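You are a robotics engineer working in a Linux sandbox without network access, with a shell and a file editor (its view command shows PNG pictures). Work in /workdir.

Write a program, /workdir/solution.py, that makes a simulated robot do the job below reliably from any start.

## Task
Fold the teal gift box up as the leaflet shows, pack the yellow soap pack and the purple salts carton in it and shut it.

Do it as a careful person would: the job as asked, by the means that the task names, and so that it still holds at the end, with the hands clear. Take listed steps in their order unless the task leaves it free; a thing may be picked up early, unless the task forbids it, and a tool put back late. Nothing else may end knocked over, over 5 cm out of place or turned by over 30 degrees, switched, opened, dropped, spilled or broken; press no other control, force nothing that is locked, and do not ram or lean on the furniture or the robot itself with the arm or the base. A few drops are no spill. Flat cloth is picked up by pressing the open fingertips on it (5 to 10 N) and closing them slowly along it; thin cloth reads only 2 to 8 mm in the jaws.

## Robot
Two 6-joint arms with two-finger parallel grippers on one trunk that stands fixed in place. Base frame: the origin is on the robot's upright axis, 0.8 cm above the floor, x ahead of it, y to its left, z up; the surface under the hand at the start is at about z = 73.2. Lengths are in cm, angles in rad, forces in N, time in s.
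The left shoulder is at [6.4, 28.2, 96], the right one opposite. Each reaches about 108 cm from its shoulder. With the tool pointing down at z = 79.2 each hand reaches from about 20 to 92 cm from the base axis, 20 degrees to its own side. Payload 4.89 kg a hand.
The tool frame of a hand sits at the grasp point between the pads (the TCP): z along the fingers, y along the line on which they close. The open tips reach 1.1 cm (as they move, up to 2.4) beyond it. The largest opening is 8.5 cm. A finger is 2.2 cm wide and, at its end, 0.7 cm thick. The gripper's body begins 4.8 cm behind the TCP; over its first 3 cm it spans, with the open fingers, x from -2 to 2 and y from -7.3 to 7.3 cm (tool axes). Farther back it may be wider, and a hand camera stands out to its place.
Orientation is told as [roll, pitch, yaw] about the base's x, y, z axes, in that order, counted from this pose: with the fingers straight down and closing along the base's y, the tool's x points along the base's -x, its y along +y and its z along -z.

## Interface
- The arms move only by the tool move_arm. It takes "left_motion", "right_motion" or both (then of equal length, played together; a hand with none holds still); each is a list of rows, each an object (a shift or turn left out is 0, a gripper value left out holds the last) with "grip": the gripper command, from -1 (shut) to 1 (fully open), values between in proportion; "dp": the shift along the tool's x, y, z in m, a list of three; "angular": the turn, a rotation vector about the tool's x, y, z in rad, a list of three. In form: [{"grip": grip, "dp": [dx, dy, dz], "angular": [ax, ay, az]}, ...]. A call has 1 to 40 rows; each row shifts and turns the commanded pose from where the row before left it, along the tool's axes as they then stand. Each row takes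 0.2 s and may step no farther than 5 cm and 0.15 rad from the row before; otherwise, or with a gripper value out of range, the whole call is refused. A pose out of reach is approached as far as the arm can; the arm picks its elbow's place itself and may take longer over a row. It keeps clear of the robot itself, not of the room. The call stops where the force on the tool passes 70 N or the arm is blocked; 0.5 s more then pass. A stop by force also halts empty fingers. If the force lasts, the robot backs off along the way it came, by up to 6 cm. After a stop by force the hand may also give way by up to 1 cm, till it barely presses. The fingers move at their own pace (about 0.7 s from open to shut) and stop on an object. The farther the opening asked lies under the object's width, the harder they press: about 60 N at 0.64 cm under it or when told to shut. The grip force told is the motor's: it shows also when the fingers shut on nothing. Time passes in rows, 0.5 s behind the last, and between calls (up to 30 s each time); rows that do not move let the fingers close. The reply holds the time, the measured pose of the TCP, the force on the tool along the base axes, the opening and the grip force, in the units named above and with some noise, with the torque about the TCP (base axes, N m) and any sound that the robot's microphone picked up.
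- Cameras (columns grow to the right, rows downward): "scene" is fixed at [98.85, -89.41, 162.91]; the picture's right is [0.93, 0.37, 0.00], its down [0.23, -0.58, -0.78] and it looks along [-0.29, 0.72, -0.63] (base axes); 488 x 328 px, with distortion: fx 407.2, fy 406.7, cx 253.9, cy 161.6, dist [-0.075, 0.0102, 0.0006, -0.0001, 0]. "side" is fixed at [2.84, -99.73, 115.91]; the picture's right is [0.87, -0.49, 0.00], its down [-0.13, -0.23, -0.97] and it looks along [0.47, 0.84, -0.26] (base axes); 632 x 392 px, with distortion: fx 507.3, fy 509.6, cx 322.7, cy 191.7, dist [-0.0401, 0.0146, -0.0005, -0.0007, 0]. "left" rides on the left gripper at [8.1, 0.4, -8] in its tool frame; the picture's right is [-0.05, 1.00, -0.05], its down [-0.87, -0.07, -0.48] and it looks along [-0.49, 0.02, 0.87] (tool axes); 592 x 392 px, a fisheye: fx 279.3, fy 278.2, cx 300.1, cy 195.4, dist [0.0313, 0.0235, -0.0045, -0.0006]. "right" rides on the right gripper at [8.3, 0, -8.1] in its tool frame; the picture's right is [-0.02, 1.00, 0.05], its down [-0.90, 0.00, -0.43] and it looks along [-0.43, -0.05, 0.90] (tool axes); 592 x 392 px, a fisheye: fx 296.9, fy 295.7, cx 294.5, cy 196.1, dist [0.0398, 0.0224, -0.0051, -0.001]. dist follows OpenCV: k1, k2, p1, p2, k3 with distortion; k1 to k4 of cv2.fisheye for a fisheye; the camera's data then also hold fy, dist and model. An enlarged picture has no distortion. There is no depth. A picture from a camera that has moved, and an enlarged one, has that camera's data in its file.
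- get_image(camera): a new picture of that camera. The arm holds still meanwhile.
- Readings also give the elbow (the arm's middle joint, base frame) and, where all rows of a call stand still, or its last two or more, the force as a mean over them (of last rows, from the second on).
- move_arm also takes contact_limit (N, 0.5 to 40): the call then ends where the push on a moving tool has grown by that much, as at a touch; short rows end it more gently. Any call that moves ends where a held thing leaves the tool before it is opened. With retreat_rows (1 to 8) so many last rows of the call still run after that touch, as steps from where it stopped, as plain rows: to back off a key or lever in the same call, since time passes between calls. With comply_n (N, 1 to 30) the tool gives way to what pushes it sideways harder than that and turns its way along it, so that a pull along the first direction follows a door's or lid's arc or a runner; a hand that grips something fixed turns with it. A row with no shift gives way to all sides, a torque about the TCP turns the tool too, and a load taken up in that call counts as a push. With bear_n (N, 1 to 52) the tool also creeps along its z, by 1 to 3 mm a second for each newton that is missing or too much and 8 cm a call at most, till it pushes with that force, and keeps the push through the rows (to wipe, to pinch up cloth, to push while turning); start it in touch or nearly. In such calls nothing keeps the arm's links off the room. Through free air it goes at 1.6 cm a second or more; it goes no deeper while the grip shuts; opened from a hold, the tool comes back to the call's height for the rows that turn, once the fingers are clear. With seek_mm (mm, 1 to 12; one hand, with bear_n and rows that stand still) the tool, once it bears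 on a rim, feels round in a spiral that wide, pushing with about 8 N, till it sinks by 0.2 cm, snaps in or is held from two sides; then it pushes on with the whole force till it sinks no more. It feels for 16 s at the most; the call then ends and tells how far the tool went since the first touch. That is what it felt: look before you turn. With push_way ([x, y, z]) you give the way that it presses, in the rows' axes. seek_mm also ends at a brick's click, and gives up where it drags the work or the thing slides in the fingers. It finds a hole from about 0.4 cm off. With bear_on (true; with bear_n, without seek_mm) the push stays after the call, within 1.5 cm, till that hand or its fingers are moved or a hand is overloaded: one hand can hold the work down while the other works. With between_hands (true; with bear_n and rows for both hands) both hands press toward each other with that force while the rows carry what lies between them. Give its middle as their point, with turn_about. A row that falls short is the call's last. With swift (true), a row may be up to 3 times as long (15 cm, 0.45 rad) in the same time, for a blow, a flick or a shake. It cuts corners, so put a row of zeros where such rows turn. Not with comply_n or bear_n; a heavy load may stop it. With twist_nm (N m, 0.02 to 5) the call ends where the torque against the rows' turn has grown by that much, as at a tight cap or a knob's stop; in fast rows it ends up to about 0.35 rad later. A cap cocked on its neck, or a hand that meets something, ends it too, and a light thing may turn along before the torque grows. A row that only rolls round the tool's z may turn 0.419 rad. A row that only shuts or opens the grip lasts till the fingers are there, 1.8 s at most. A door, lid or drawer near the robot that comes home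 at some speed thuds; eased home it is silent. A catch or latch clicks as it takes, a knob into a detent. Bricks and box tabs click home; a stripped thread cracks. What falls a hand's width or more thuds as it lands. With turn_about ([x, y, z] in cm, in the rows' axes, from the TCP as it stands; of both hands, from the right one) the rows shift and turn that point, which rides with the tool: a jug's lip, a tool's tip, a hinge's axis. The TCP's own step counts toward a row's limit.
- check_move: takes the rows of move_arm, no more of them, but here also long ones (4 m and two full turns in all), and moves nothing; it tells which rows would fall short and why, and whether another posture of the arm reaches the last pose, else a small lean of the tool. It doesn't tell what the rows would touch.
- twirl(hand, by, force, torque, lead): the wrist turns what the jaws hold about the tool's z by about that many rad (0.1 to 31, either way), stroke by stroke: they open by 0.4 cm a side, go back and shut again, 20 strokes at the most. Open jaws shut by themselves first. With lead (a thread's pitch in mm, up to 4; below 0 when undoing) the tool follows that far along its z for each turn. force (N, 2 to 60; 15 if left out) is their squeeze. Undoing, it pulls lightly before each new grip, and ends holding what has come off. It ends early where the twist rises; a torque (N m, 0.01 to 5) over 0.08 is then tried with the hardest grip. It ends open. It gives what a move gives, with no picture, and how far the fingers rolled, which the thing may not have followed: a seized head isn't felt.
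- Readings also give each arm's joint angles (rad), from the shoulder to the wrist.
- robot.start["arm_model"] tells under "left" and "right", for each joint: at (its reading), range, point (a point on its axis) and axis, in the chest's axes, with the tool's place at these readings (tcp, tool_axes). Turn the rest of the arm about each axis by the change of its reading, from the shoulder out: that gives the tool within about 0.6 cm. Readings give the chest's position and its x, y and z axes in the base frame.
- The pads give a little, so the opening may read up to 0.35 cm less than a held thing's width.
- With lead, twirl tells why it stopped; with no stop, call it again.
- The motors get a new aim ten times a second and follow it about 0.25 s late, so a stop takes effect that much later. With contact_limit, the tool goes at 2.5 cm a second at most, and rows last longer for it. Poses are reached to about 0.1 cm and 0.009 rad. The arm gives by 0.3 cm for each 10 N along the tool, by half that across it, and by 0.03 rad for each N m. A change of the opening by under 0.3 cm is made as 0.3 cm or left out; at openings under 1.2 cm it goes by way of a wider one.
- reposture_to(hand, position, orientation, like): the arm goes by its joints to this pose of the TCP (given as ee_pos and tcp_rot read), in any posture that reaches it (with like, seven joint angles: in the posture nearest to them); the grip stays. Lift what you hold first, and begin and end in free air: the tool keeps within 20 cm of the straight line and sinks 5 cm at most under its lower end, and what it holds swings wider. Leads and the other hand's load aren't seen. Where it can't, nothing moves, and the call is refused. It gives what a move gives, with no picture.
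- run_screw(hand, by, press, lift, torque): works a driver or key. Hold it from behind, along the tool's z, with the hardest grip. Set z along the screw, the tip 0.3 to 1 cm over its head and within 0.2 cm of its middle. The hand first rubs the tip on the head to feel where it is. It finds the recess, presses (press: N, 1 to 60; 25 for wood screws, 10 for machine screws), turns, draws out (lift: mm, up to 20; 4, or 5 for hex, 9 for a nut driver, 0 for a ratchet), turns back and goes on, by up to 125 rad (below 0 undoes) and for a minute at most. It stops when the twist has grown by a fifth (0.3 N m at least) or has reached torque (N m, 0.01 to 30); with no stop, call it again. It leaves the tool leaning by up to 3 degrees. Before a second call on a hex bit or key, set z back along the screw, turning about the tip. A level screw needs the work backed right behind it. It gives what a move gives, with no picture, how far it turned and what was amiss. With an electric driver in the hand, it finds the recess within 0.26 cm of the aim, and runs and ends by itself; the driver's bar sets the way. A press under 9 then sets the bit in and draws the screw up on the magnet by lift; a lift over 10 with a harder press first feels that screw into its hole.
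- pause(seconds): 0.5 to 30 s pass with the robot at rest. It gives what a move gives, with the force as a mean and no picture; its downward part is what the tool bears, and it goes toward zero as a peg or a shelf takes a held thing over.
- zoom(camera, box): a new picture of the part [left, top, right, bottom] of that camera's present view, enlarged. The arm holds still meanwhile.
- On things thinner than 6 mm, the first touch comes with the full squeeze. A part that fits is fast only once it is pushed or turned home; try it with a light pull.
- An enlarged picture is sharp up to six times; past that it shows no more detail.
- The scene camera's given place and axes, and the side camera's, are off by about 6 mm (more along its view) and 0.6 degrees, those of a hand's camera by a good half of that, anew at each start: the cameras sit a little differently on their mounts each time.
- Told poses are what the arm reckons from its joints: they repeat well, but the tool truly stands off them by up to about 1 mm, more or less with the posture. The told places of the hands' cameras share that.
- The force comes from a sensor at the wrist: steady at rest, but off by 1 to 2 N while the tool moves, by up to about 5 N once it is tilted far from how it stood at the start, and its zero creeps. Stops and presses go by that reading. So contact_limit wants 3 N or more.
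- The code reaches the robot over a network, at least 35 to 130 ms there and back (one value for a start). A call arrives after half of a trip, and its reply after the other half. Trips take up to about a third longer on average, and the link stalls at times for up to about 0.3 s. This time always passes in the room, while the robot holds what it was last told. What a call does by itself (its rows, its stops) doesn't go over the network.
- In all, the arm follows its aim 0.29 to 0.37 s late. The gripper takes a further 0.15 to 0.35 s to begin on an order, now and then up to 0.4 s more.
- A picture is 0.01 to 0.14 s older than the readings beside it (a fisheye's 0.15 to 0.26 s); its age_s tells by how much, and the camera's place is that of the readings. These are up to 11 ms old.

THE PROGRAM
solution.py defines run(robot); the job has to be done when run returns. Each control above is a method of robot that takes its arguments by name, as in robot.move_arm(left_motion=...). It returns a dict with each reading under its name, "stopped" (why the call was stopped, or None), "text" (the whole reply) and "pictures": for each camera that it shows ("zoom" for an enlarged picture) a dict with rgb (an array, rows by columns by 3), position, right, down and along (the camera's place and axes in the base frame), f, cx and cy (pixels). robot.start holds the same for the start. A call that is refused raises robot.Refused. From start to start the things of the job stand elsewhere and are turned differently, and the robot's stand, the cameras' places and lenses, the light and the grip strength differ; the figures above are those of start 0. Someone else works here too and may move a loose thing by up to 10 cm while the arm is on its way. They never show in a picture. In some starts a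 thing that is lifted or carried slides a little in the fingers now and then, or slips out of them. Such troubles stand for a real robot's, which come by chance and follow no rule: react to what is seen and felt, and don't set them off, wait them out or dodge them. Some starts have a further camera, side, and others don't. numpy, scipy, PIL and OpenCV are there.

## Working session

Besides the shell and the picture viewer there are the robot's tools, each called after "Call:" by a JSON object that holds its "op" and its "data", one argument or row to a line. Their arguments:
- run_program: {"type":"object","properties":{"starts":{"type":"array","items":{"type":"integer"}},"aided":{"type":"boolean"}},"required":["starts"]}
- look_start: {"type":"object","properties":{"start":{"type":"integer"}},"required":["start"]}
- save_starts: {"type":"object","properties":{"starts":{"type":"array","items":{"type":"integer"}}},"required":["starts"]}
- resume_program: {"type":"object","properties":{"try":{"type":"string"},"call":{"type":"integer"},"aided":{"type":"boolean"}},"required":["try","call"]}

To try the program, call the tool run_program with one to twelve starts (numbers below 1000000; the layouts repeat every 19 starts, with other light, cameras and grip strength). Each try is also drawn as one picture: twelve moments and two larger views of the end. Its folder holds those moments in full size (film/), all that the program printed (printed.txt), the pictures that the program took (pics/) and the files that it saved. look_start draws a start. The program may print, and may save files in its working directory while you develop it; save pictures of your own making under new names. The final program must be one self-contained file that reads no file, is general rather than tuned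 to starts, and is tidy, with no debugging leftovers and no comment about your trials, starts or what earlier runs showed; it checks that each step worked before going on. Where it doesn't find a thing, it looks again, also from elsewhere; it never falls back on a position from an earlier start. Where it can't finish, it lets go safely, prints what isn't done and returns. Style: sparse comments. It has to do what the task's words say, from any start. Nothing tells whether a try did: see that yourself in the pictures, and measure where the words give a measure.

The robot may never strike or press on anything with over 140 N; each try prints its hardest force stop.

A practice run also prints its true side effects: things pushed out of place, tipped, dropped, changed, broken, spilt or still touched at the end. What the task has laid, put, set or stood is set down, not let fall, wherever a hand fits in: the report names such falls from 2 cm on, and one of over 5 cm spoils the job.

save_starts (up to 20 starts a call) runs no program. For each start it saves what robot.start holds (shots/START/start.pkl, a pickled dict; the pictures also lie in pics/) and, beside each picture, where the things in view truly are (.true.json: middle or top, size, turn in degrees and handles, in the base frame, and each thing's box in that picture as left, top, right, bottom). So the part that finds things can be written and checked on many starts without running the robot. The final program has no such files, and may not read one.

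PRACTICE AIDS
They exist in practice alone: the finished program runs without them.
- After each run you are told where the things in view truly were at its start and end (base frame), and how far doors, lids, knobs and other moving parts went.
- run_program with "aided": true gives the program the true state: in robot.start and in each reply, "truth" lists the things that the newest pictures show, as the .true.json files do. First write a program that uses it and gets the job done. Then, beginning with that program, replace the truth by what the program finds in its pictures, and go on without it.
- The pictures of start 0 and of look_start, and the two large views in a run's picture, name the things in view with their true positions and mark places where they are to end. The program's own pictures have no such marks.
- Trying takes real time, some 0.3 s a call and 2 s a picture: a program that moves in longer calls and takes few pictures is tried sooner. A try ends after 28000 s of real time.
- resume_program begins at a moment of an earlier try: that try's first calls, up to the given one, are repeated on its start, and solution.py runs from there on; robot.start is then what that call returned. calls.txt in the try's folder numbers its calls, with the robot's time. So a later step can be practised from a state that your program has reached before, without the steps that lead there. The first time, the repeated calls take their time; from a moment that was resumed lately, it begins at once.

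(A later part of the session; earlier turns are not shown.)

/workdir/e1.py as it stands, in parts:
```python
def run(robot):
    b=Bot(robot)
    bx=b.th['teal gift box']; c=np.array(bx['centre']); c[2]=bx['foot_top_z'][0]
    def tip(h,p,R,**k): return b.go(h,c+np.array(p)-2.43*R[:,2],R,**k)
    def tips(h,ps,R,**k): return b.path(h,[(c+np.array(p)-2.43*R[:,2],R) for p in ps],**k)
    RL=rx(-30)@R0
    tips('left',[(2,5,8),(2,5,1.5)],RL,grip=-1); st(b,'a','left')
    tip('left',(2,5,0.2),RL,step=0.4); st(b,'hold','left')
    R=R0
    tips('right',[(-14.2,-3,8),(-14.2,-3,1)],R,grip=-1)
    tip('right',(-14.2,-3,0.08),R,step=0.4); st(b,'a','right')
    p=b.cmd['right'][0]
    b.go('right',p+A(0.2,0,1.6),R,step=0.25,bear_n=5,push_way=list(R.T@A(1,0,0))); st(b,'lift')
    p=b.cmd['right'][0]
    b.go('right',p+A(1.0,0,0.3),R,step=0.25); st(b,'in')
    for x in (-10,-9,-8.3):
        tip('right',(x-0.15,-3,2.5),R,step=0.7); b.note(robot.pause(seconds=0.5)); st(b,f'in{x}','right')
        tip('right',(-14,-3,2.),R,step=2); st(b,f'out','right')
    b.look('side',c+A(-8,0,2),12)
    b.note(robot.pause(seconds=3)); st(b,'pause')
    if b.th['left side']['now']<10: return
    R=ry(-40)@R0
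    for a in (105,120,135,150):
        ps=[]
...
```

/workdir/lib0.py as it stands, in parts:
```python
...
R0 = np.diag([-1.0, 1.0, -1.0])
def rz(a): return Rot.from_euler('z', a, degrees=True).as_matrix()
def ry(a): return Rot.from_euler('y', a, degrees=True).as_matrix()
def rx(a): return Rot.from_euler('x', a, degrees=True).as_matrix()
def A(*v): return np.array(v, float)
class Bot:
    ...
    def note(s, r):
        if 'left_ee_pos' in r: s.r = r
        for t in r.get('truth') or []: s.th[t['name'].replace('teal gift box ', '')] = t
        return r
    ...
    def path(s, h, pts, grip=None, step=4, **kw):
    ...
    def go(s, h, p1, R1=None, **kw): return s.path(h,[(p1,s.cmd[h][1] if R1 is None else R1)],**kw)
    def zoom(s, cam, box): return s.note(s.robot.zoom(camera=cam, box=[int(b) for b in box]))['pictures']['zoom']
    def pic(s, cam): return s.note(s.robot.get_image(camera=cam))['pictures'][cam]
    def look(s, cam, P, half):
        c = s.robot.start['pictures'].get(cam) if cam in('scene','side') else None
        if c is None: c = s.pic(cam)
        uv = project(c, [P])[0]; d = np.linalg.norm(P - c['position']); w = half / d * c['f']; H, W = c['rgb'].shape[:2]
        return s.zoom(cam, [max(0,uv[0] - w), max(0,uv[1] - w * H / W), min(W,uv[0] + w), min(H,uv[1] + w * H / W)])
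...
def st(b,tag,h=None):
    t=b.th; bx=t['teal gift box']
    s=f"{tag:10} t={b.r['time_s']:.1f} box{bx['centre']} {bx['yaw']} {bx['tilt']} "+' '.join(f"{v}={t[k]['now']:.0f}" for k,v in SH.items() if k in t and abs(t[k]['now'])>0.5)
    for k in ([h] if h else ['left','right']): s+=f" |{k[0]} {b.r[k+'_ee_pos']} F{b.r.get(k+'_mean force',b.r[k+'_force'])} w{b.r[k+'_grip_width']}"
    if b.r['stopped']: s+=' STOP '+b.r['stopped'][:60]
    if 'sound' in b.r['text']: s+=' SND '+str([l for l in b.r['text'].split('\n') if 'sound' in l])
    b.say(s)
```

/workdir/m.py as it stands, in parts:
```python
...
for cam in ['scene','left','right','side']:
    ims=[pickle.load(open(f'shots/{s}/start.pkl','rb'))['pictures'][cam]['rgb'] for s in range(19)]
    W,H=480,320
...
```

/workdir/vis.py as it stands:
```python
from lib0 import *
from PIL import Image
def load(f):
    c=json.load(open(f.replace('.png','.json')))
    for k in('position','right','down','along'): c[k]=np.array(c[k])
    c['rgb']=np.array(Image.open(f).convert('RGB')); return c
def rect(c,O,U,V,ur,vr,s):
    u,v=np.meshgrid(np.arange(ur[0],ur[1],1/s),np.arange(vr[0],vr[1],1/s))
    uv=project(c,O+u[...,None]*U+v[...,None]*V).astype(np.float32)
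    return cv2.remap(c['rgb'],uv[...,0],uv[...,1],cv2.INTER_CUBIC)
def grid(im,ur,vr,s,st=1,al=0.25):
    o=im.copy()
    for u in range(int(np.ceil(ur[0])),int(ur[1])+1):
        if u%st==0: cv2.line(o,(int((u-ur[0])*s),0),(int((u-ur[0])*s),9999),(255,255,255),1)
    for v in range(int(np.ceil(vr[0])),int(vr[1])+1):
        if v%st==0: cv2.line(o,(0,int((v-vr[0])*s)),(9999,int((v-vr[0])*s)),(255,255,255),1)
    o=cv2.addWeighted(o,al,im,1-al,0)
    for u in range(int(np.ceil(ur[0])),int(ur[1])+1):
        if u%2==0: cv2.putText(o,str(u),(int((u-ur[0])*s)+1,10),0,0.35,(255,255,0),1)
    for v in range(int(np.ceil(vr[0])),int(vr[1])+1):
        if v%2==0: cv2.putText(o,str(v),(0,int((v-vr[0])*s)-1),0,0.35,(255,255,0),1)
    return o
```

```bash
cd /workdir; cat $(ls -d runs/* | tail -1)/log.txt
```

```text
a          t=2.3 box[65.7, 1.5, 74.5] 0.0 0  |l [67.7, 7.7, 78.08] F[-0.3, 0.1, 0.7] w0.0
hold       t=3.9 box[65.7, 1.5, 74.5] 0.0 0  |l [67.68, 7.74, 76.92] F[-1.2, 0.7, 5.2] w0.0
a          t=7.6 box[65.8, 1.5, 74.5] 0.0 0  |r [51.49, -1.48, 76.92] F[-0.3, 0.1, 0.6] w0.0
lift       t=9.7 box[65.8, 1.5, 74.5] 0.0 0  |l [67.69, 7.74, 76.92] F[-1.3, 0.7, 5.4] w0.0 |r [52.68, -1.52, 78.52] F[-0.5, 0.1, 0.4] w0.0
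in         t=11.5 box[65.8, 1.5, 74.5] 0.0 0  |l [67.69, 7.74, 76.92] F[-1.1, 0.9, 5.1] w0.0 |r [53.61, -1.49, 78.79] F[-0.7, 0.3, -0.1] w0.0
in-10      t=13.9 box[65.8, 1.5, 74.5] 0.0 0  |r [55.54, -1.46, 79.33] F[-0.6, 0.13, 0.13] w0.0
out        t=15.1 box[65.8, 1.5, 74.5] 0.0 0  |r [51.64, -1.44, 78.79] F[-0.2, 0.2, 0.4] w0.0
in-9       t=18.4 box[65.8, 1.5, 74.5] 0.0 0  |r [56.52, -1.46, 79.31] F[-0.63, 0.24, 0.23] w0.0
out        t=19.7 box[65.8, 1.5, 74.5] 0.0 0  |r [51.62, -1.45, 78.82] F[-0.7, 0.1, 0.3] w0.0
in-8.3     t=23.2 box[65.8, 1.5, 74.5] 0.0 0  |r [57.12, -1.46, 79.28] F[-0.56, 0.03, 0.18] w0.0
out        t=24.5 box[65.8, 1.5, 74.5] 0.0 0  |r [51.58, -1.44, 78.76] F[-0.1, -0.2, 0.5] w0.0
pause      t=28.3 box[65.8, 1.5, 74.5] 0.0 0  |l [67.71, 7.74, 76.92] F[-0.94, 0.79, 5.45] w0.0 |r [51.6, -1.46, 78.76] F[0.02, -0.02, 0.35] w0.0
```

```bash
cd /workdir; python3 - <<'E'
s=open('e1.py').read()
s=s.replace("(2,5,0.2)","(2,5,-0.05)")
s=s.replace("""    p=b.cmd['right'][0]
    b.go('right',p+A(0.2,0,1.6),R,step=0.25,bear_n=5,push_way=list(R.T@A(1,0,0))); st(b,'lift')
    p=b.cmd['right'][0]
    b.go('right',p+A(1.0,0,0.3),R,step=0.25); st(b,'in')
""","""    tip('right',(-13.5,-3,0.08),R,step=0.2); st(b,'a','right')
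    tip('right',(-13.35,-3,0.08),R,step=0.1); st(b,'a','right')
    for hgt in (0.3,0.7,1.2,1.8,2.5):
        tip('right',(-13.35+5.3-np.sqrt(5.3**2-hgt**2)+0.04*hgt,-3,0.08+hgt),R,step=0.2); st(b,f'h{hgt}','right')
""")
open('e1.py','w').write(s)
E
cat lib0.py e1.py > solution.py
```

```text
(no output)
```

Call:
{"op": "run_program", "data": {
  "starts": [17],
  "aided": true
}}

```text
start 17: the program ran to its end; ended at 34 s after 22 calls; force stops 0; side effects: gift is still touched; picture: runs/006_start17/film.png
truly, at the start (base frame, cm): teal gift box middle [65.7, 1.5, 74.5], turned 0.0 degrees; yellow soap pack middle [55.1, 37.6, 75.3], turned -71.0 degrees; teal gift box inside top [65.7, 1.7, 74.7], turned 0.0 degrees; purple salts carton middle [57.9, -28.4, 75.3], turned -80.0 degrees; teal gift box left lid wing middle [56.9, 21.9, 74.5], turned to 0.0 degrees (shut 90.0, open 0.0); teal gift box lid middle [65.6, 21.6, 74.5], turned to 0.0 degrees (shut 90.0, open 0.0); teal gift box lid flap middle [65.6, 30.9, 74.5], turned to 0.0 degrees (shut 90.0, open 0.0); teal gift box left back ear middle [55.9, 11.7, 74.5], turned to 0.0 degrees (shut 90.0, open 0.0); teal gift box back wall middle [65.7, 11.8, 74.5], turned to -0.0 degrees (shut 90.0, open 0.0); teal gift box left front ear middle [56.0, -8.8, 74.5], turned to -0.0 degrees (shut 90.0, open 0.0); teal gift box right lid wing middle [74.3, 22.0, 74.5], turned to 0.0 degrees (shut 90.0, open 0.0); teal gift box inner wall middle [65.8, -14.8, 74.5], turned to 0.0 degrees (shut 90.0, open 0.0); teal gift box wall top middle [65.8, -11.8, 74.5], turned to -0.0 degrees (shut 90.0, open 0.0); teal gift box front wall middle [65.8, -8.8, 74.5], turned to -0.0 degrees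 (shut 90.0, open 0.0); teal gift box right back ear middle [75.5, 11.8, 74.5], turned to 0.0 degrees (shut 90.0, open 0.0); teal gift box left side middle [55.9, 1.4, 74.5], turned to -0.0 degrees (shut 90.0, open 0.0)
truly, at the end (base frame, cm): teal gift box middle [65.9, 1.5, 74.5], turned 1.0 degrees; yellow soap pack middle [55.1, 37.6, 75.3], turned -71.0 degrees; teal gift box inside top [65.9, 1.6, 74.7], turned 1.0 degrees; purple salts carton middle [57.9, -28.4, 75.3], turned -80.0 degrees; teal gift box back wall middle [65.8, 11.8, 74.5], turned to 0.0 degrees (shut 90.0, open 0.0); teal gift box left side middle [56.1, 1.4, 74.6], turned to 0.6 degrees (shut 90.0, open 0.0); teal gift box right back ear middle [75.6, 11.8, 74.5], turned to 0.0 degrees (shut 90.0, open 0.0); teal gift box left front ear middle [56.2, -8.9, 74.6], turned to -0.0 degrees (shut 90.0, open 0.0); teal gift box right side middle [75.7, 1.6, 74.6], turned to 0.0 degrees (shut 90.0, open 0.0); teal gift box left back ear middle [56.0, 11.6, 74.6], turned to 0.0 degrees (shut 90.0, open 0.0); teal gift box lid middle [65.6, 21.6, 74.5], turned to -0.0 degrees (shut 90.0, open 0.0); teal gift box right lid wing middle [74.4, 22.0, 74.5], turned to 0.0 degrees (shut 90.0, open 0.0); teal gift box front wall middle [66.0, -8.9, 74.6], turned to -0.0 degrees (shut 90.0, open 0.0); teal gift box left lid wing middle [56.9, 21.8, 74.6], turned to -0.0 degrees (shut 90.0, open 0.0); teal gift box wall top middle [66.0, -11.8, 74.6], turned to -0.0 degrees (shut 90.0, open 0.0); teal gift box right front ear middle [75.8, -8.7, 74.6], turned to -0.0 degrees (shut 90.0, open 0.0)
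truly, parts that move: teal gift box left lid wing turns from 90 (shut) to 0 (open) degrees: 0 at the start, 0 to 0 on the way, -0 at the end; teal gift box lid turns from 90 (shut) to 0 (open) degrees: 0 at the start, 0 to 0 on the way, -0 at the end; teal gift box lid flap turns from 90 (shut) to 0 (open) degrees: 0 at the start, 0 to 0 on the way, 0 at the end; teal gift box left back ear turns from 90 (shut) to 0 (open) degrees: 0 at the start, 0 to 0 on the way, 0 at the end; teal gift box back wall turns from 90 (shut) to 0 (open) degrees: -0 at the start, -0 to -0 on the way, 0 at the end; teal gift box left front ear turns from 90 (shut) to 0 (open) degrees: -0 at the start, -0 to -0 on the way, -0 at the end; teal gift box right lid wing turns from 90 (shut) to 0 (open) degrees: 0 at the start, 0 to 0 on the way, 0 at the end; teal gift box inner wall turns from 90 (shut) to 0 (open) degrees: 0 at the start, 0 to 0 on the way, -0 at the end
```

```bash
cd /workdir; cat $(ls -d runs/* | tail -1)/log.txt
```

```text
a          t=2.3 box[65.7, 1.5, 74.5] 0.0 0  |l [67.7, 7.69, 78.02] F[-0.6, 0.1, 0.4] w0.0
hold       t=3.9 box[65.8, 1.5, 74.5] 0.0 0  |l [67.7, 7.73, 76.87] F[-2.7, 1.0, 9.9] w0.0
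a          t=7.6 box[65.8, 1.5, 74.5] 0.0 0  |r [51.52, -1.46, 76.89] F[0.0, -0.1, 0.4] w0.0
a          t=9.2 box[65.8, 1.5, 74.5] 0.0 0  |r [52.25, -1.5, 76.84] F[-0.5, 0.3, 0.1] w0.0
a          t=10.3 box[65.8, 1.5, 74.5] 0.0 0  |r [52.33, -1.52, 76.86] F[-3.0, -0.1, 0.8] w0.0
h0.3       t=11.4 box[65.8, 1.5, 74.5] 0.0 0 Ls=3 |r [52.35, -1.48, 77.14] F[-2.6, -0.9, -0.1] w0.0
h0.7       t=12.8 box[65.9, 1.5, 74.5] 1.0 0 Ls=1 |r [52.51, -1.46, 77.65] F[-0.3, 0.5, -0.1] w0.0
h1.2       t=14.2 box[65.9, 1.5, 74.5] 1.0 0 Ls=1 |r [52.6, -1.49, 78.05] F[-0.3, 0.0, -0.4] w0.0
h1.8       t=15.7 box[65.9, 1.5, 74.5] 1.0 0 Ls=1 |r [52.81, -1.5, 78.67] F[-0.4, -0.1, -0.2] w0.0
h2.5       t=17.3 box[65.9, 1.5, 74.5] 1.0 0 Ls=1 |r [53.12, -1.5, 79.41] F[-0.4, 0.0, 0.1] w0.0
in-10      t=19.9 box[65.9, 1.5, 74.5] 1.0 0 Ls=1 |r [55.57, -1.47, 79.31] F[-0.61, -0.19, 0.17] w0.0
out        t=21.1 box[65.9, 1.5, 74.5] 1.0 0 Ls=1 |r [51.68, -1.45, 78.8] F[-0.2, 0.2, 0.1] w0.0
in-9       t=24.3 box[65.9, 1.5, 74.5] 1.0 0 Ls=1 |r [56.58, -1.51, 79.29] F[-0.66, 0.08, 0.12] w0.0
out        t=25.7 box[65.9, 1.5, 74.5] 1.0 0 Ls=1 |r [51.69, -1.51, 78.84] F[-0.2, 0.1, 0.2] w0.0
in-8.3     t=29.2 box[65.9, 1.5, 74.5] 1.0 0 Ls=1 |r [57.22, -1.5, 79.28] F[-0.46, 0.23, 0.01] w0.0
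out        t=30.5 box[65.9, 1.5, 74.5] 1.0 0 Ls=1 |r [51.67, -1.49, 78.83] F[-0.1, -0.1, 0.0] w0.0
pause      t=34.2 box[65.9, 1.5, 74.5] 1.0 0 Ls=1 |l [67.78, 7.72, 76.87] F[0.18, 0.58, 9.57] w0.0 |r [51.69, -1.5, 78.83] F[-0.06, 0.06, 0.15] w0.0
```

```bash
cd /workdir; python3 - <<'E'
s=open('e1.py').read()
s=s.replace("(2,5,-0.05)","(4,0,-0.25)").replace("(2,5,","(4,0,").replace(",-3,",",0,").replace("-13.35","-13.28").replace("0.04*hgt","0.06*hgt")
open('e1.py','w').write(s)
E
cat lib0.py e1.py > solution.py
```

```text
(no output)
```

Call:
{"op": "run_program", "data": {
  "starts": [17],
  "aided": true
}}

```text
start 17: the program ran to its end; ended at 35 s after 22 calls; force stops 0; side effects: gift is still touched; picture: runs/007_start17/film.png
truly, at the start (base frame, cm): teal gift box middle [65.7, 1.5, 74.5], turned 0.0 degrees; yellow soap pack middle [55.1, 37.6, 75.3], turned -71.0 degrees; teal gift box inside top [65.7, 1.7, 74.7], turned 0.0 degrees; purple salts carton middle [57.9, -28.4, 75.3], turned -80.0 degrees; teal gift box left lid wing middle [56.9, 21.9, 74.5], turned to 0.0 degrees (shut 90.0, open 0.0); teal gift box lid middle [65.6, 21.6, 74.5], turned to 0.0 degrees (shut 90.0, open 0.0); teal gift box lid flap middle [65.6, 30.9, 74.5], turned to 0.0 degrees (shut 90.0, open 0.0); teal gift box left back ear middle [55.9, 11.7, 74.5], turned to 0.0 degrees (shut 90.0, open 0.0); teal gift box back wall middle [65.7, 11.8, 74.5], turned to -0.0 degrees (shut 90.0, open 0.0); teal gift box left front ear middle [56.0, -8.8, 74.5], turned to -0.0 degrees (shut 90.0, open 0.0); teal gift box right lid wing middle [74.3, 22.0, 74.5], turned to 0.0 degrees (shut 90.0, open 0.0); teal gift box inner wall middle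 [65.8, -14.8, 74.5], turned to 0.0 degrees (shut 90.0, open 0.0); teal gift box wall top middle [65.8, -11.8, 74.5], turned to -0.0 degrees (shut 90.0, open 0.0); teal gift box front wall middle [65.8, -8.8, 74.5], turned to -0.0 degrees (shut 90.0, open 0.0); teal gift box right back ear middle [75.5, 11.8, 74.5], turned to 0.0 degrees (shut 90.0, open 0.0); teal gift box left side middle [55.9, 1.4, 74.5], turned to -0.0 degrees (shut 90.0, open 0.0)
truly, at the end (base frame, cm): teal gift box middle [65.9, 1.5, 74.5], turned 0.0 degrees; yellow soap pack middle [55.1, 37.6, 75.3], turned -71.0 degrees; teal gift box inside top [65.9, 1.7, 74.7], turned 0.0 degrees; purple salts carton middle [57.9, -28.4, 75.3], turned -80.0 degrees; teal gift box left side middle [56.1, 1.4, 74.5], turned to 0.0 degrees (shut 90.0, open 0.0); teal gift box right side middle [75.7, 1.6, 74.6], turned to 0.0 degrees (shut 90.0, open 0.0); teal gift box back wall middle [65.8, 11.8, 74.5], turned to 0.0 degrees (shut 90.0, open 0.0); teal gift box right back ear middle [75.6, 11.8, 74.6], turned to 0.0 degrees (shut 90.0, open 0.0); teal gift box left back ear middle [56.0, 11.7, 74.6], turned to 0.0 degrees (shut 90.0, open 0.0); teal gift box left front ear middle [56.2, -8.8, 74.6], turned to 0.0 degrees (shut 90.0, open 0.0); teal gift box front wall middle [66.0, -8.8, 74.6], turned to 0.0 degrees (shut 90.0, open 0.0); teal gift box right front ear middle [75.8, -8.7, 74.6], turned to 0.0 degrees (shut 90.0, open 0.0); teal gift box wall top middle [66.0, -11.8, 74.6], turned to -0.0 degrees (shut 90.0, open 0.0); teal gift box inner wall middle [66.0, -14.8, 74.6], turned to -0.0 degrees (shut 90.0, open 0.0); teal gift box lid middle [65.8, 21.6, 74.5], turned to -0.0 degrees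 (shut 90.0, open 0.0); teal gift box right lid wing middle [74.5, 22.0, 74.5], turned to 0.0 degrees (shut 90.0, open 0.0)
truly, parts that move: teal gift box left lid wing turns from 90 (shut) to 0 (open) degrees: 0 at the start, 0 to 0 on the way, 0 at the end; teal gift box lid turns from 90 (shut) to 0 (open) degrees: 0 at the start, 0 to 0 on the way, -0 at the end; teal gift box lid flap turns from 90 (shut) to 0 (open) degrees: 0 at the start, 0 to 0 on the way, 0 at the end; teal gift box left back ear turns from 90 (shut) to 0 (open) degrees: 0 at the start, 0 to 0 on the way, 0 at the end; teal gift box back wall turns from 90 (shut) to 0 (open) degrees: -0 at the start, -0 to -0 on the way, 0 at the end; teal gift box left front ear turns from 90 (shut) to 0 (open) degrees: -0 at the start, -0 to -0 on the way, 0 at the end; teal gift box right lid wing turns from 90 (shut) to 0 (open) degrees: 0 at the start, 0 to 0 on the way, 0 at the end; teal gift box inner wall turns from 90 (shut) to 0 (open) degrees: 0 at the start, 0 to 0 on the way, -0 at the end
```

```bash
cd /workdir; cat $(ls -d runs/* | tail -1)/log.txt
```

```text
a          t=2.7 box[65.7, 1.5, 74.5] 0.0 0  |l [69.66, 2.7, 78.06] F[-0.6, -0.4, 0.6] w0.0
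hold       t=4.5 box[65.8, 1.5, 74.5] 0.0 0  |l [69.69, 2.76, 76.85] F[-3.8, 1.0, 11.9] w0.0
a          t=8.4 box[65.8, 1.5, 74.5] 0.0 0  |r [51.45, 1.53, 76.93] F[-0.1, 0.0, 0.3] w0.0
a          t=9.9 box[65.8, 1.5, 74.5] 0.0 0  |r [52.23, 1.53, 76.96] F[-2.2, 0.5, 1.0] w0.0
a          t=11.3 box[65.8, 1.5, 74.5] 0.0 0  |r [52.31, 1.53, 76.94] F[-4.3, -1.0, 1.1] w0.0
h0.3       t=12.4 box[65.9, 1.5, 74.5] 0.0 0 Ls=2 |r [52.37, 1.53, 77.14] F[-4.5, -0.2, 0.1] w0.0
h0.7       t=13.8 box[65.9, 1.5, 74.5] 0.0 0 Ls=5 |r [52.39, 1.51, 77.43] F[-4.3, -0.1, -1.5] w0.0
h1.2       t=15.1 box[65.9, 1.5, 74.5] 0.0 0  |r [52.64, 1.56, 78.1] F[-0.3, 0.1, 0.2] w0.0
h1.8       t=16.7 box[65.9, 1.5, 74.5] 0.0 0  |r [52.82, 1.48, 78.77] F[-0.3, 0.0, 0.0] w0.0
h2.5       t=18.2 box[65.9, 1.5, 74.5] 0.0 0  |r [53.22, 1.52, 79.47] F[0.1, 0.0, -0.3] w0.0
in-10      t=20.9 box[65.9, 1.5, 74.5] 0.0 0  |r [55.58, 1.51, 79.36] F[-0.82, 0.14, 0.23] w0.0
out        t=22.1 box[65.9, 1.5, 74.5] 0.0 0  |r [51.73, 1.5, 78.82] F[0.0, -0.1, 0.4] w0.0
in-9       t=25.3 box[65.9, 1.5, 74.5] 0.0 0  |r [56.54, 1.56, 79.35] F[-0.78, -0.02, 0.43] w0.0
out        t=26.7 box[65.9, 1.5, 74.5] 0.0 0  |r [51.69, 1.53, 78.85] F[-0.3, 0.0, -0.1] w0.0
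in-8.3     t=30.1 box[65.9, 1.5, 74.5] 0.0 0  |r [57.21, 1.52, 79.34] F[-0.32, -0.04, 0.51] w0.0
out        t=31.5 box[65.9, 1.5, 74.5] 0.0 0  |r [51.67, 1.52, 78.82] F[-0.3, 0.0, 0.0] w0.0
pause      t=35.2 box[65.9, 1.5, 74.5] 0.0 0  |l [69.8, 2.77, 76.85] F[0.1, 0.28, 11.59] w0.0 |r [51.66, 1.53, 78.81] F[-0.32, 0.05, 0.17] w0.0
```

```bash
cd /workdir; cat > e1.py <<'E'
def run(robot):
    b=Bot(robot)
    bx=b.th['teal gift box']; c=np.array(bx['centre']); c[2]=bx['foot_top_z'][0]
    def tip(h,p,R,**k): return b.go(h,c+np.array(p)-2.43*R[:,2],R,**k)
    def tips(h,ps,R,**k): return b.path(h,[(c+np.array(p)-2.43*R[:,2],R) for p in ps],**k)
    RL=rx(-30)@R0
    tips('left',[(2,0,8),(2,0,1.5)],RL,grip=-1)
    tip('left',(2,0,-0.8),RL,step=0.4); st(b,'hold','left')
    R=rz(-90)@R0
    for pre in (0.35,0.55):
        c[:2]=b.th['teal gift box']['centre'][:2]
        tips('right',[(-14.2,0,5),(-14.2,0,1)],R,grip=-1)
        tip('right',(-13.8,0,-0.02),R,step=0.4); st(b,'a','right')
        x0=-12.47-0.7
        tip('right',(x0,0,-0.02),R,step=0.2); st(b,'a','right')
        tip('right',(x0+pre,0,-0.02),R,step=0.1); st(b,'a')
        for a in (4,8,12,17,23,30,38,46):
            r=np.radians(a); L=5.32-pre-0.005*a
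            tip('right',(-7.15-0.7-L*np.cos(r),0,L*np.sin(r)),R,step=0.3); st(b,f'a{a}','right')
            if b.th['left side']['now']<a/3: break
        tip('right',(-14.2,0,2.5),R,step=1); st(b,'rel','right')
        if b.th['left side']['now']>5: break
    else: return
    tips('right',[(-14.2,0,0.15),(-12,0,0.15),(-11.5,0,1.5)],R,step=0.7)
    for x in (-10,-9,-8.3):
        tip('right',(x-0.15,0,2.5),R,step=0.7); b.note(robot.pause(seconds=0.5)); st(b,f'in{x}','right')
        tip('right',(-14,0,2.),R,step=2); b.note(robot.pause(seconds=0.5)); st(b,f'out','right')
    b.look('side',c+A(-8,0,2),12)
    b.note(robot.pause(seconds=3)); st(b,'pause')
    if b.th['left side']['now']<10: return
    R=ry(-45)@R
    for a in (105,120,135,150):
        ps=[]
        for aa in [40,70]+list(range(90,a,20))+[a]:
            r=np.radians(aa); ps.append(A(-7.15-4*np.cos(r),0,0.15+4*np.sin(r))+0.8*A(-np.sin(r),0,-np.cos(r)))
        tips('right',ps,R,step=1.5); b.note(robot.pause(seconds=0.5))
        st(b,f'fold{a}','right')
        tips('right',ps[::-1][1:],R,step=3); st(b,'out','right')
    for i in range(2): b.note(robot.pause(seconds=6)); st(b,'pause','right')
    b.look('side',c+A(-8,0,2),12)
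E
cat lib0.py e1.py > solution.py
```

```text
(no output)
```

Call:
{"op": "run_program", "data": {
  "starts": [17],
  "aided": true
}}

```text
start 17: the program ran to its end; ended at 91 s after 54 calls; force stops 0; side effects: gift is still touched; picture: runs/008_start17/film.png
truly, at the start (base frame, cm): teal gift box middle [65.7, 1.5, 74.5], turned 0.0 degrees; yellow soap pack middle [55.1, 37.6, 75.3], turned -71.0 degrees; teal gift box inside top [65.7, 1.7, 74.7], turned 0.0 degrees; purple salts carton middle [57.9, -28.4, 75.3], turned -80.0 degrees; teal gift box left lid wing middle [56.9, 21.9, 74.5], turned to 0.0 degrees (shut 90.0, open 0.0); teal gift box lid middle [65.6, 21.6, 74.5], turned to 0.0 degrees (shut 90.0, open 0.0); teal gift box lid flap middle [65.6, 30.9, 74.5], turned to 0.0 degrees (shut 90.0, open 0.0); teal gift box left back ear middle [55.9, 11.7, 74.5], turned to 0.0 degrees (shut 90.0, open 0.0); teal gift box back wall middle [65.7, 11.8, 74.5], turned to -0.0 degrees (shut 90.0, open 0.0); teal gift box left front ear middle [56.0, -8.8, 74.5], turned to -0.0 degrees (shut 90.0, open 0.0); teal gift box right lid wing middle [74.3, 22.0, 74.5], turned to 0.0 degrees (shut 90.0, open 0.0); teal gift box inner wall middle [65.8, -14.8, 74.5], turned to 0.0 degrees (shut 90.0, open 0.0); teal gift box wall top middle [65.8, -11.8, 74.5], turned to -0.0 degrees (shut 90.0, open 0.0); teal gift box front wall middle [65.8, -8.8, 74.5], turned to -0.0 degrees (shut 90.0, open 0.0); teal gift box right back ear middle [75.5, 11.8, 74.5], turned to 0.0 degrees (shut 90.0, open 0.0); teal gift box left side middle [55.9, 1.4, 74.5], turned to -0.0 degrees (shut 90.0, open 0.0)
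truly, at the end (base frame, cm): teal gift box middle [67.7, 1.6, 74.5], turned 0.0 degrees; yellow soap pack middle [55.1, 37.6, 75.3], turned -71.0 degrees; teal gift box inside top [67.7, 1.7, 74.7], turned 0.0 degrees; purple salts carton middle [57.9, -28.4, 75.3], turned -80.0 degrees; teal gift box left side middle [58.2, 1.5, 75.8], turned to 27.8 degrees (shut 90.0, open 0.0); teal gift box back wall middle [67.7, 11.9, 74.6], turned to 0.0 degrees (shut 90.0, open 0.0); teal gift box right side middle [77.6, 1.6, 74.6], turned to 0.0 degrees (shut 90.0, open 0.0); teal gift box left front ear middle [58.3, -8.7, 75.8], turned to -0.0 degrees (shut 90.0, open 0.0); teal gift box left back ear middle [58.2, 11.8, 75.8], turned to 0.0 degrees (shut 90.0, open 0.0); teal gift box front wall middle [67.8, -8.8, 74.6], turned to 0.1 degrees (shut 90.0, open 0.0); teal gift box right back ear middle [77.5, 11.8, 74.6], turned to 0.1 degrees (shut 90.0, open 0.0); teal gift box wall top middle [67.8, -11.8, 74.6], turned to -0.0 degrees (shut 90.0, open 0.0); teal gift box right front ear middle [77.6, -8.7, 74.6], turned to 0.0 degrees (shut 90.0, open 0.0); teal gift box inner wall middle [67.8, -14.7, 74.6], turned to -0.0 degrees (shut 90.0, open 0.0); teal gift box lid middle [67.7, 21.7, 74.6], turned to -0.0 degrees (shut 90.0, open 0.0); teal gift box right lid wing middle [76.4, 22.0, 74.6], turned to 0.0 degrees (shut 90.0, open 0.0)
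truly, parts that move: teal gift box left lid wing turns from 90 (shut) to 0 (open) degrees: 0 at the start, 0 to 0 on the way, 0 at the end; teal gift box lid turns from 90 (shut) to 0 (open) degrees: 0 at the start, -0.1 to 0 on the way, -0 at the end; teal gift box lid flap turns from 90 (shut) to 0 (open) degrees: 0 at the start, 0 to 0 on the way, 0 at the end; teal gift box left back ear turns from 90 (shut) to 0 (open) degrees: 0 at the start, 0 to 0 on the way, 0 at the end; teal gift box back wall turns from 90 (shut) to 0 (open) degrees: -0 at the start, -0 to 0.1 on the way, 0 at the end; teal gift box left front ear turns from 90 (shut) to 0 (open) degrees: -0 at the start, -0 to -0 on the way, -0 at the end; teal gift box right lid wing turns from 90 (shut) to 0 (open) degrees: 0 at the start, 0 to 0 on the way, 0 at the end; teal gift box inner wall turns from 90 (shut) to 0 (open) degrees: 0 at the start, 0 to 0 on the way, -0 at the end
```

```bash
cd /workdir; cat $(ls -d runs/* | tail -1)/log.txt
```

```text
hold       t=4.5 box[65.8, 1.5, 74.5] 0.0 0  |l [67.7, 2.75, 76.8] F[-6.5, 1.6, 23.8] w0.0
a          t=9.0 box[65.8, 1.5, 74.5] 0.0 0  |r [52.0, 1.53, 76.85] F[-0.4, 0.3, 1.1] w0.0
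a          t=10.5 box[65.8, 1.5, 74.5] 0.0 0  |r [52.64, 1.55, 76.86] F[-0.4, 0.4, 0.1] w0.0
a          t=12.1 box[65.8, 1.5, 74.5] 0.0 0  |l [67.75, 2.75, 76.8] F[-4.9, 1.0, 23.6] w0.0 |r [52.82, 1.56, 76.82] F[-4.8, -0.9, 0.6] w0.0
a4         t=13.2 box[65.9, 1.5, 74.5] 0.0 0 Ls=3 |r [52.93, 1.56, 77.08] F[-6.0, 0.9, -1.0] w0.0
a8         t=14.4 box[65.9, 1.5, 74.5] 0.0 0 Ls=7 |r [52.98, 1.54, 77.44] F[-5.3, -0.7, -1.7] w0.0
a12        t=15.5 box[65.9, 1.5, 74.5] 0.0 0 Ls=10 |r [52.99, 1.56, 77.78] F[-4.2, 0.1, -2.1] w0.0
a17        t=16.7 box[65.9, 1.5, 74.5] 0.0 0  |r [53.31, 1.55, 78.27] F[-0.4, -0.1, 0.0] w0.0
rel        t=17.8 box[65.9, 1.5, 74.5] 0.0 0  |r [51.67, 1.48, 79.35] F[-0.4, 0.0, -0.2] w0.0
a          t=20.3 box[65.9, 1.5, 74.5] 0.0 0  |r [52.11, 1.56, 76.85] F[0.0, 0.1, 0.2] w0.0
a          t=22.1 box[65.9, 1.5, 74.5] 0.0 0  |r [52.8, 1.54, 76.81] F[-0.3, -0.2, 0.8] w0.0
a          t=24.0 box[65.9, 1.5, 74.5] 0.0 0  |l [67.88, 2.75, 76.83] F[-0.3, 0.4, 22.3] w0.0 |r [53.04, 1.57, 76.82] F[-8.9, -0.4, 1.3] w0.0
a4         t=25.1 box[66.0, 1.5, 74.5] 0.0 0 Ls=2 |r [53.04, 1.56, 77.03] F[-8.6, -0.4, -0.4] w0.0
a8         t=26.3 box[66.0, 1.5, 74.5] 0.0 0 Ls=6 |r [53.08, 1.55, 77.37] F[-8.6, 0.1, -1.0] w0.0
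a12        t=27.4 box[66.0, 1.5, 74.5] 0.0 0 Ls=9 |r [53.16, 1.57, 77.64] F[-9.1, -0.8, -1.0] w0.0
a17        t=28.6 box[66.0, 1.5, 74.5] 0.0 0 Ls=13 |r [53.26, 1.54, 78.01] F[-9.5, 1.0, -1.5] w0.0
a23        t=29.8 box[66.1, 1.5, 74.5] 0.0 0 Ls=18 |r [53.44, 1.54, 78.46] F[-11.2, -0.8, -0.8] w0.0
a30        t=30.9 box[66.1, 1.5, 74.5] 0.0 0 Ls=25 |r [53.71, 1.56, 79.04] F[-11.1, -0.7, 0.3] w0.0
a38        t=32.2 box[66.1, 1.5, 74.5] 0.0 0 Ls=33 |r [54.11, 1.55, 79.68] F[-12.0, -0.7, 3.2] w0.0
a46        t=33.6 box[66.1, 1.5, 74.5] 0.0 0 Ls=41 |r [54.54, 1.58, 80.23] F[-13.4, -0.6, 5.9] w0.0
rel        t=35.2 box[66.1, 1.5, 74.5] 0.0 0 Ls=16 |r [51.75, 1.5, 79.33] F[-0.3, 0.3, 0.6] w0.0
in-10      t=40.6 box[66.9, 1.6, 74.5] 1.0 0 Ls=59 |r [55.61, 1.59, 79.41] F[-7.36, 0.11, 4.11] w0.0
out        t=42.8 box[66.8, 1.6, 74.5] 1.0 0 Ls=28 |r [51.91, 1.55, 78.84] F[0.13, 0.12, 0.38] w0.0
in-9       t=46.1 box[67.3, 1.6, 74.5] 0.0 0 Ls=47 |r [56.01, 1.68, 80.35] F[-26.91, -2.11, 26.46] w0.0
out        t=48.6 box[67.2, 1.5, 74.5] 0.0 0 Ls=28 |r [51.89, 1.55, 78.8] F[-0.18, -0.09, 0.33] w0.0
in-8.3     t=52.0 box[68.0, 1.6, 74.5] 0.0 0 Ls=46 |r [56.62, 1.72, 80.27] F[-28.37, -0.39, 26.39] w0.0
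out        t=54.5 box[67.8, 1.6, 74.5] 0.0 0 Ls=28 |r [51.88, 1.56, 78.81] F[-0.08, 0.32, 0.34] w0.0
pause      t=58.2 box[67.8, 1.6, 74.5] 0.0 0 Ls=28 |l [68.09, 2.79, 76.81] F[4.78, 0.6, 21.29] w0.0 |r [51.88, 1.56, 78.81] F[-0.06, 0.31, 0.35] w0.0
fold105    t=62.1 box[67.8, 1.6, 74.5] 0.0 0 Ls=28 |r [57.3, 1.56, 80.32] F[-1.59, -0.27, 1.79] w0.0
out        t=63.4 box[67.8, 1.6, 74.5] 0.0 0 Ls=28 |r [53.42, 1.56, 78.19] F[-0.9, 0.0, 1.6] w0.0
fold120    t=66.5 box[67.8, 1.6, 74.5] 0.0 0 Ls=28 |r [58.37, 1.53, 80.09] F[-1.38, 0.07, 1.5] w0.0
out        t=68.0 box[67.8, 1.6, 74.5] 0.0 0 Ls=28 |r [53.46, 1.52, 78.19] F[-1.5, 0.0, 2.2] w0.0
fold135    t=71.3 box[67.8, 1.6, 74.5] 0.0 0 Ls=28 |r [59.29, 1.52, 79.65] F[-1.71, 0.02, 1.96] w0.0
out        t=73.1 box[67.8, 1.6, 74.5] 0.0 0 Ls=28 |r [53.48, 1.54, 78.15] F[-1.4, 0.0, 2.1] w0.0
fold150    t=76.3 box[67.8, 1.6, 74.5] 0.0 0 Ls=28 |r [60.09, 1.52, 78.95] F[-1.68, 0.23, 1.77] w0.0
out        t=78.1 box[67.8, 1.6, 74.5] 0.0 0 Ls=28 |r [53.48, 1.55, 78.16] F[-1.2, -0.3, 2.4] w0.0
pause      t=84.7 box[67.8, 1.6, 74.5] 0.0 0 Ls=28 |r [53.47, 1.55, 78.18] F[-1.25, -0.04, 2.23] w0.0
pause      t=91.3 box[67.7, 1.6, 74.5] 0.0 0 Ls=28 |r [53.47, 1.55, 78.18] F[-1.27, -0.04, 2.2] w0.0
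```

```bash
cd /workdir; sed -n 22,28p runs/008_start17/calls.txt | cut -c1-150; cat > e1.py <<'E'
def run(robot):
    b=Bot(robot); b.pic('scene'); st(b,'start')
    bx=b.th['teal gift box']; c=np.array(bx['centre']); c[2]=74.4
    def tip(h,p,R,**k): return b.go(h,c+np.array(p)-2.43*R[:,2],R,**k)
    def tips(h,ps,R,**k): return b.path(h,[(c+np.array(p)-2.43*R[:,2],R) for p in ps],**k)
    R=ry(-25)@R0
    def at(aa,r0=4.0):
        r=np.radians(aa); t=np.radians(25); e=A(-np.cos(r),0,np.sin(r)); n=A(-np.sin(r),0,-np.cos(r))
        if aa<65: q=A(-7.15,0,0.15)+5.32*e+0.15*n+(5.32-r0)*R[:,2]
        else: q=A(-7.15,0,0.15)+r0*e+0.15*n
        q=q+1.1*R[:,0]; q[2]=max(q[2],0.6); return q
    tips('right',[(-15,0,3),(-14.5,0,0.6)],R,step=2)
    prev=20
    for a,w in ((70,0),(90,0),(90,8),(105,0),(120,0),(135,0),(150,0)):
        ps=[at(x) for x in list(range(prev,a,10))+[a]]
        tips('right',ps,R,step=1.5); b.note(robot.pause(seconds=0.5)); st(b,f'fold{a}','right')
        if w:
            for i in range(3): b.note(robot.pause(seconds=3)); st(b,f'held','right')
        prev=max(20,a-50)
        tips('right',[at(x) for x in range(a-10,prev-1,-10)],R,step=3); b.note(robot.pause(seconds=0.5)); st(b,'out','right')
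    for i in range(2): b.note(robot.pause(seconds=5)); st(b,'pause','right')
    b.look('side',c+A(-8,0,2),12)
E
cat lib0.py e1.py > solution.py
```

```text
22 32.2 s move_arm
23 33.6 s move_arm
24 35.2 s move_arm
25 38.1 s move_arm
26 39.5 s move_arm
27 40.6 s pause
28 41.7 s move_arm
```

Call:
{"op": "resume_program", "data": {
  "try": "008_start17",
  "call": 24,
  "aided": true
}}

```text
start 17: the program ran to its end; ended at 105 s after 37 calls; force stops 0; side effects: gift is still touched; gift left side is still touched; picture: runs/009_start17/film.png
truly, at the start (base frame, cm): teal gift box middle [65.7, 1.5, 74.5], turned 0.0 degrees; yellow soap pack middle [55.1, 37.6, 75.3], turned -71.0 degrees; teal gift box inside top [65.7, 1.7, 74.7], turned 0.0 degrees; purple salts carton middle [57.9, -28.4, 75.3], turned -80.0 degrees; teal gift box left lid wing middle [56.9, 21.9, 74.5], turned to 0.0 degrees (shut 90.0, open 0.0); teal gift box lid middle [65.6, 21.6, 74.5], turned to 0.0 degrees (shut 90.0, open 0.0); teal gift box lid flap middle [65.6, 30.9, 74.5], turned to 0.0 degrees (shut 90.0, open 0.0); teal gift box left back ear middle [55.9, 11.7, 74.5], turned to 0.0 degrees (shut 90.0, open 0.0); teal gift box back wall middle [65.7, 11.8, 74.5], turned to -0.0 degrees (shut 90.0, open 0.0); teal gift box left front ear middle [56.0, -8.8, 74.5], turned to -0.0 degrees (shut 90.0, open 0.0); teal gift box right lid wing middle [74.3, 22.0, 74.5], turned to 0.0 degrees (shut 90.0, open 0.0); teal gift box inner wall middle [65.8, -14.8, 74.5], turned to 0.0 degrees (shut 90.0, open 0.0); teal gift box wall top middle [65.8, -11.8, 74.5], turned to -0.0 degrees (shut 90.0, open 0.0); teal gift box front wall middle [65.8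, -8.8, 74.5], turned to -0.0 degrees (shut 90.0, open 0.0); teal gift box right back ear middle [75.5, 11.8, 74.5], turned to 0.0 degrees (shut 90.0, open 0.0); teal gift box left side middle [55.9, 1.4, 74.5], turned to -0.0 degrees (shut 90.0, open 0.0)
truly, at the end (base frame, cm): teal gift box middle [66.1, 1.5, 74.5], turned 0.0 degrees; yellow soap pack middle [55.1, 37.6, 75.3], turned -71.0 degrees; teal gift box inside top [66.1, 1.7, 74.7], turned 0.0 degrees; purple salts carton middle [57.9, -28.4, 75.3], turned -80.0 degrees; teal gift box left side middle [59.4, 1.5, 77.2], turned to 98.2 degrees (shut 90.0, open 0.0); teal gift box right side middle [76.0, 1.6, 74.6], turned to 0.0 degrees (shut 90.0, open 0.0); teal gift box back wall middle [66.1, 11.9, 74.5], turned to 0.0 degrees (shut 90.0, open 0.0); teal gift box left back ear middle [59.2, 11.7, 77.2], turned to -2.9 degrees (shut 90.0, open 0.0); teal gift box left front ear middle [59.3, -8.8, 77.2], turned to -3.0 degrees (shut 90.0, open 0.0); teal gift box front wall middle [66.2, -8.8, 74.6], turned to 0.0 degrees (shut 90.0, open 0.0); teal gift box right back ear middle [75.9, 11.8, 74.6], turned to 0.0 degrees (shut 90.0, open 0.0); teal gift box right front ear middle [76.0, -8.7, 74.6], turned to 0.0 degrees (shut 90.0, open 0.0); teal gift box wall top middle [66.2, -11.8, 74.6], turned to -0.0 degrees (shut 90.0, open 0.0); teal gift box inner wall middle [66.3, -14.7, 74.6], turned to -0.0 degrees (shut 90.0, open 0.0); teal gift box lid middle [66.0, 21.7, 74.5], turned to -0.0 degrees (shut 90.0, open 0.0); teal gift box right lid wing middle [74.7, 22.0, 74.6], turned to 0.0 degrees (shut 90.0, open 0.0)
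truly, parts that move: teal gift box left lid wing turns from 90 (shut) to 0 (open) degrees: 0 at the start, 0 to 0 on the way, 0 at the end; teal gift box lid turns from 90 (shut) to 0 (open) degrees: 0 at the start, 0 to 0 on the way, -0 at the end; teal gift box lid flap turns from 90 (shut) to 0 (open) degrees: 0 at the start, 0 to 0 on the way, 0 at the end; teal gift box left back ear turns from 90 (shut) to 0 (open) degrees: 0 at the start, -16.5 to 0 on the way, -2.9 at the end; teal gift box back wall turns from 90 (shut) to 0 (open) degrees: -0 at the start, -0 to -0 on the way, 0 at the end; teal gift box left front ear turns from 90 (shut) to 0 (open) degrees: -0 at the start, -16.5 to -0 on the way, -3 at the end; teal gift box right lid wing turns from 90 (shut) to 0 (open) degrees: 0 at the start, 0 to 0 on the way, 0 at the end; teal gift box inner wall turns from 90 (shut) to 0 (open) degrees: 0 at the start, 0 to 0 on the way, -0 at the end
```

```bash
cd /workdir; cat $(ls -d runs/* | tail -1)/log.txt
```

```text
start      t=35.2 box[66.1, 1.5, 74.5] 0.0 0 Ls=16 |l [68.03, 2.74, 76.83] F[3.3, 0.3, 21.8] w0.0 |r [51.73, 1.5, 79.32] F[-0.3, 0.3, 0.6] w0.0
fold70     t=42.1 box[66.2, 1.5, 74.5] 0.0 0 Ls=66 |r [55.21, 1.6, 80.05] F[-6.25, -0.09, 3.35] w0.0
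out        t=45.0 box[66.2, 1.5, 74.5] 0.0 0 Ls=32 |r [52.37, 1.57, 77.26] F[-0.67, 0.2, 1.56] w0.0
fold90     t=48.4 box[66.2, 1.5, 74.5] 0.0 0 Ls=86 |r [56.67, 1.57, 80.42] F[-5.31, -0.8, 3.66] w0.0
out        t=51.4 box[66.2, 1.5, 74.5] 0.0 0 Ls=44 |r [53.28, 1.55, 78.42] F[-0.51, 0.09, 1.18] w0.0
fold90     t=54.5 box[66.2, 1.5, 74.5] 0.0 0 Ls=87 |r [56.69, 1.53, 80.37] F[-4.45, 1.11, 1.46] w0.0
held       t=58.1 box[66.2, 1.5, 74.5] 0.0 0 Ls=87 |r [56.69, 1.52, 80.37] F[-4.28, 1.01, 1.49] w0.0
held       t=61.7 box[66.2, 1.5, 74.5] 0.0 0 Ls=87 |r [56.7, 1.52, 80.37] F[-4.15, 0.86, 1.5] w0.0
held       t=65.3 box[66.2, 1.5, 74.5] 0.0 0 Ls=87 |r [56.7, 1.51, 80.37] F[-4.12, 0.74, 1.51] w0.0
out        t=68.2 box[66.2, 1.5, 74.5] 0.0 0 Ls=50 |r [53.26, 1.55, 78.45] F[-0.52, -0.19, 1.33] w0.0
fold105    t=71.7 box[66.2, 1.5, 74.5] 0.0 0 Ls=102 |r [57.75, 1.53, 80.28] F[-4.2, 0.39, 1.34] w0.0
out        t=74.5 box[66.2, 1.5, 74.5] 0.0 0 Ls=55 |r [54.31, 1.52, 79.38] F[-0.61, 0.0, 1.47] w0.0
fold120    t=78.0 box[66.2, 1.5, 74.5] 0.0 0 Ls=117 |r [58.73, 1.6, 79.96] F[-3.79, 2.11, 3.36] w0.0
out        t=80.8 box[66.2, 1.5, 74.5] 0.0 0 Ls=69 |r [55.38, 1.53, 80.03] F[-1.39, 0.13, 1.42] w0.0
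fold135    t=84.3 box[66.2, 1.5, 74.5] 0.0 0 Ls=131 |r [59.6, 1.56, 79.43] F[-1.82, -0.66, 5.58] w0.0
out        t=87.2 box[66.2, 1.5, 74.5] 0.0 0 Ls=83 |r [56.37, 1.58, 80.27] F[-1.55, -0.05, 0.93] w0.0
fold150    t=90.6 box[66.2, 1.5, 74.5] 0.0 0 Ls=142 Lfe=-16 Lbe=-16 |r [60.14, 1.6, 78.84] F[-6.61, -1.83, 9.5] w0.0
out        t=93.5 box[66.2, 1.5, 74.5] 0.0 0 Ls=98 Lfe=-3 Lbe=-3 |r [57.44, 1.57, 80.32] F[-1.57, -0.59, 1.29] w0.0
pause      t=99.1 box[66.2, 1.5, 74.5] 0.0 0 Ls=98 Lfe=-3 Lbe=-3 |r [57.44, 1.57, 80.32] F[-1.68, -0.68, 1.33] w0.0
pause      t=104.7 box[66.1, 1.5, 74.5] 0.0 0 Ls=98 Lfe=-3 Lbe=-3 |r [57.43, 1.57, 80.32] F[-1.9, -0.71, 1.33] w0.0
```

```bash
cd /workdir
cat > t.py <<'E'
from vis import *
import glob
o=[]
for s in range(19):
    th={}
    for f in glob.glob(f'shots/{s}/pics/*.true.json'):
        for t in json.load(open(f))['things']: th[t['name']]=t
    z=th['teal gift box']['foot_top_z'][0]
    P=pickle.load(open(f'shots/{s}/start.pkl','rb'))['pictures']
    c=P['side' if s not in(0,2,4,8,12) else 'scene']
    im=rect(c,A(0,0,z),A(0,-1,0),A(-1,0,0),(-80,80),(-125,-10),2.4)
    for x in range(20,125,20): cv2.line(im,(0,int((125-x)*2.4)),(999,int((125-x)*2.4)),(255,255,255),1); cv2.putText(im,str(x),(0,int((125-x)*2.4)),0,.4,(255,255,0))
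    cv2.line(im,(192,0),(192,999),(255,255,255),1); cv2.putText(im,str(s),(340,20),0,.7,(255,0,0),2)
    o.append(im)
o.append(o[0]*0)
Image.fromarray(np.vstack([np.hstack(o[i:i+5]) for i in range(0,20,5)])).save('pics/a.png')
E
python3 t.py; MUJOCO_GL=osmesa python3 -c "
import mujoco
m=mujoco.MjModel.from_xml_string('<mujoco/>');r=mujoco.Renderer(m)" 2>&1 | tail -1;  MUJOCO_GL=egl python3 -c "
import mujoco
m=mujoco.MjModel.from_xml_string('<mujoco/>');r=mujoco.Renderer(m)" 2>&1 | tail -1
```

```text
AttributeError: 'NoneType' object has no attribute 'glGetError'
AttributeError: 'NoneType' object has no attribute 'eglQueryString'
```

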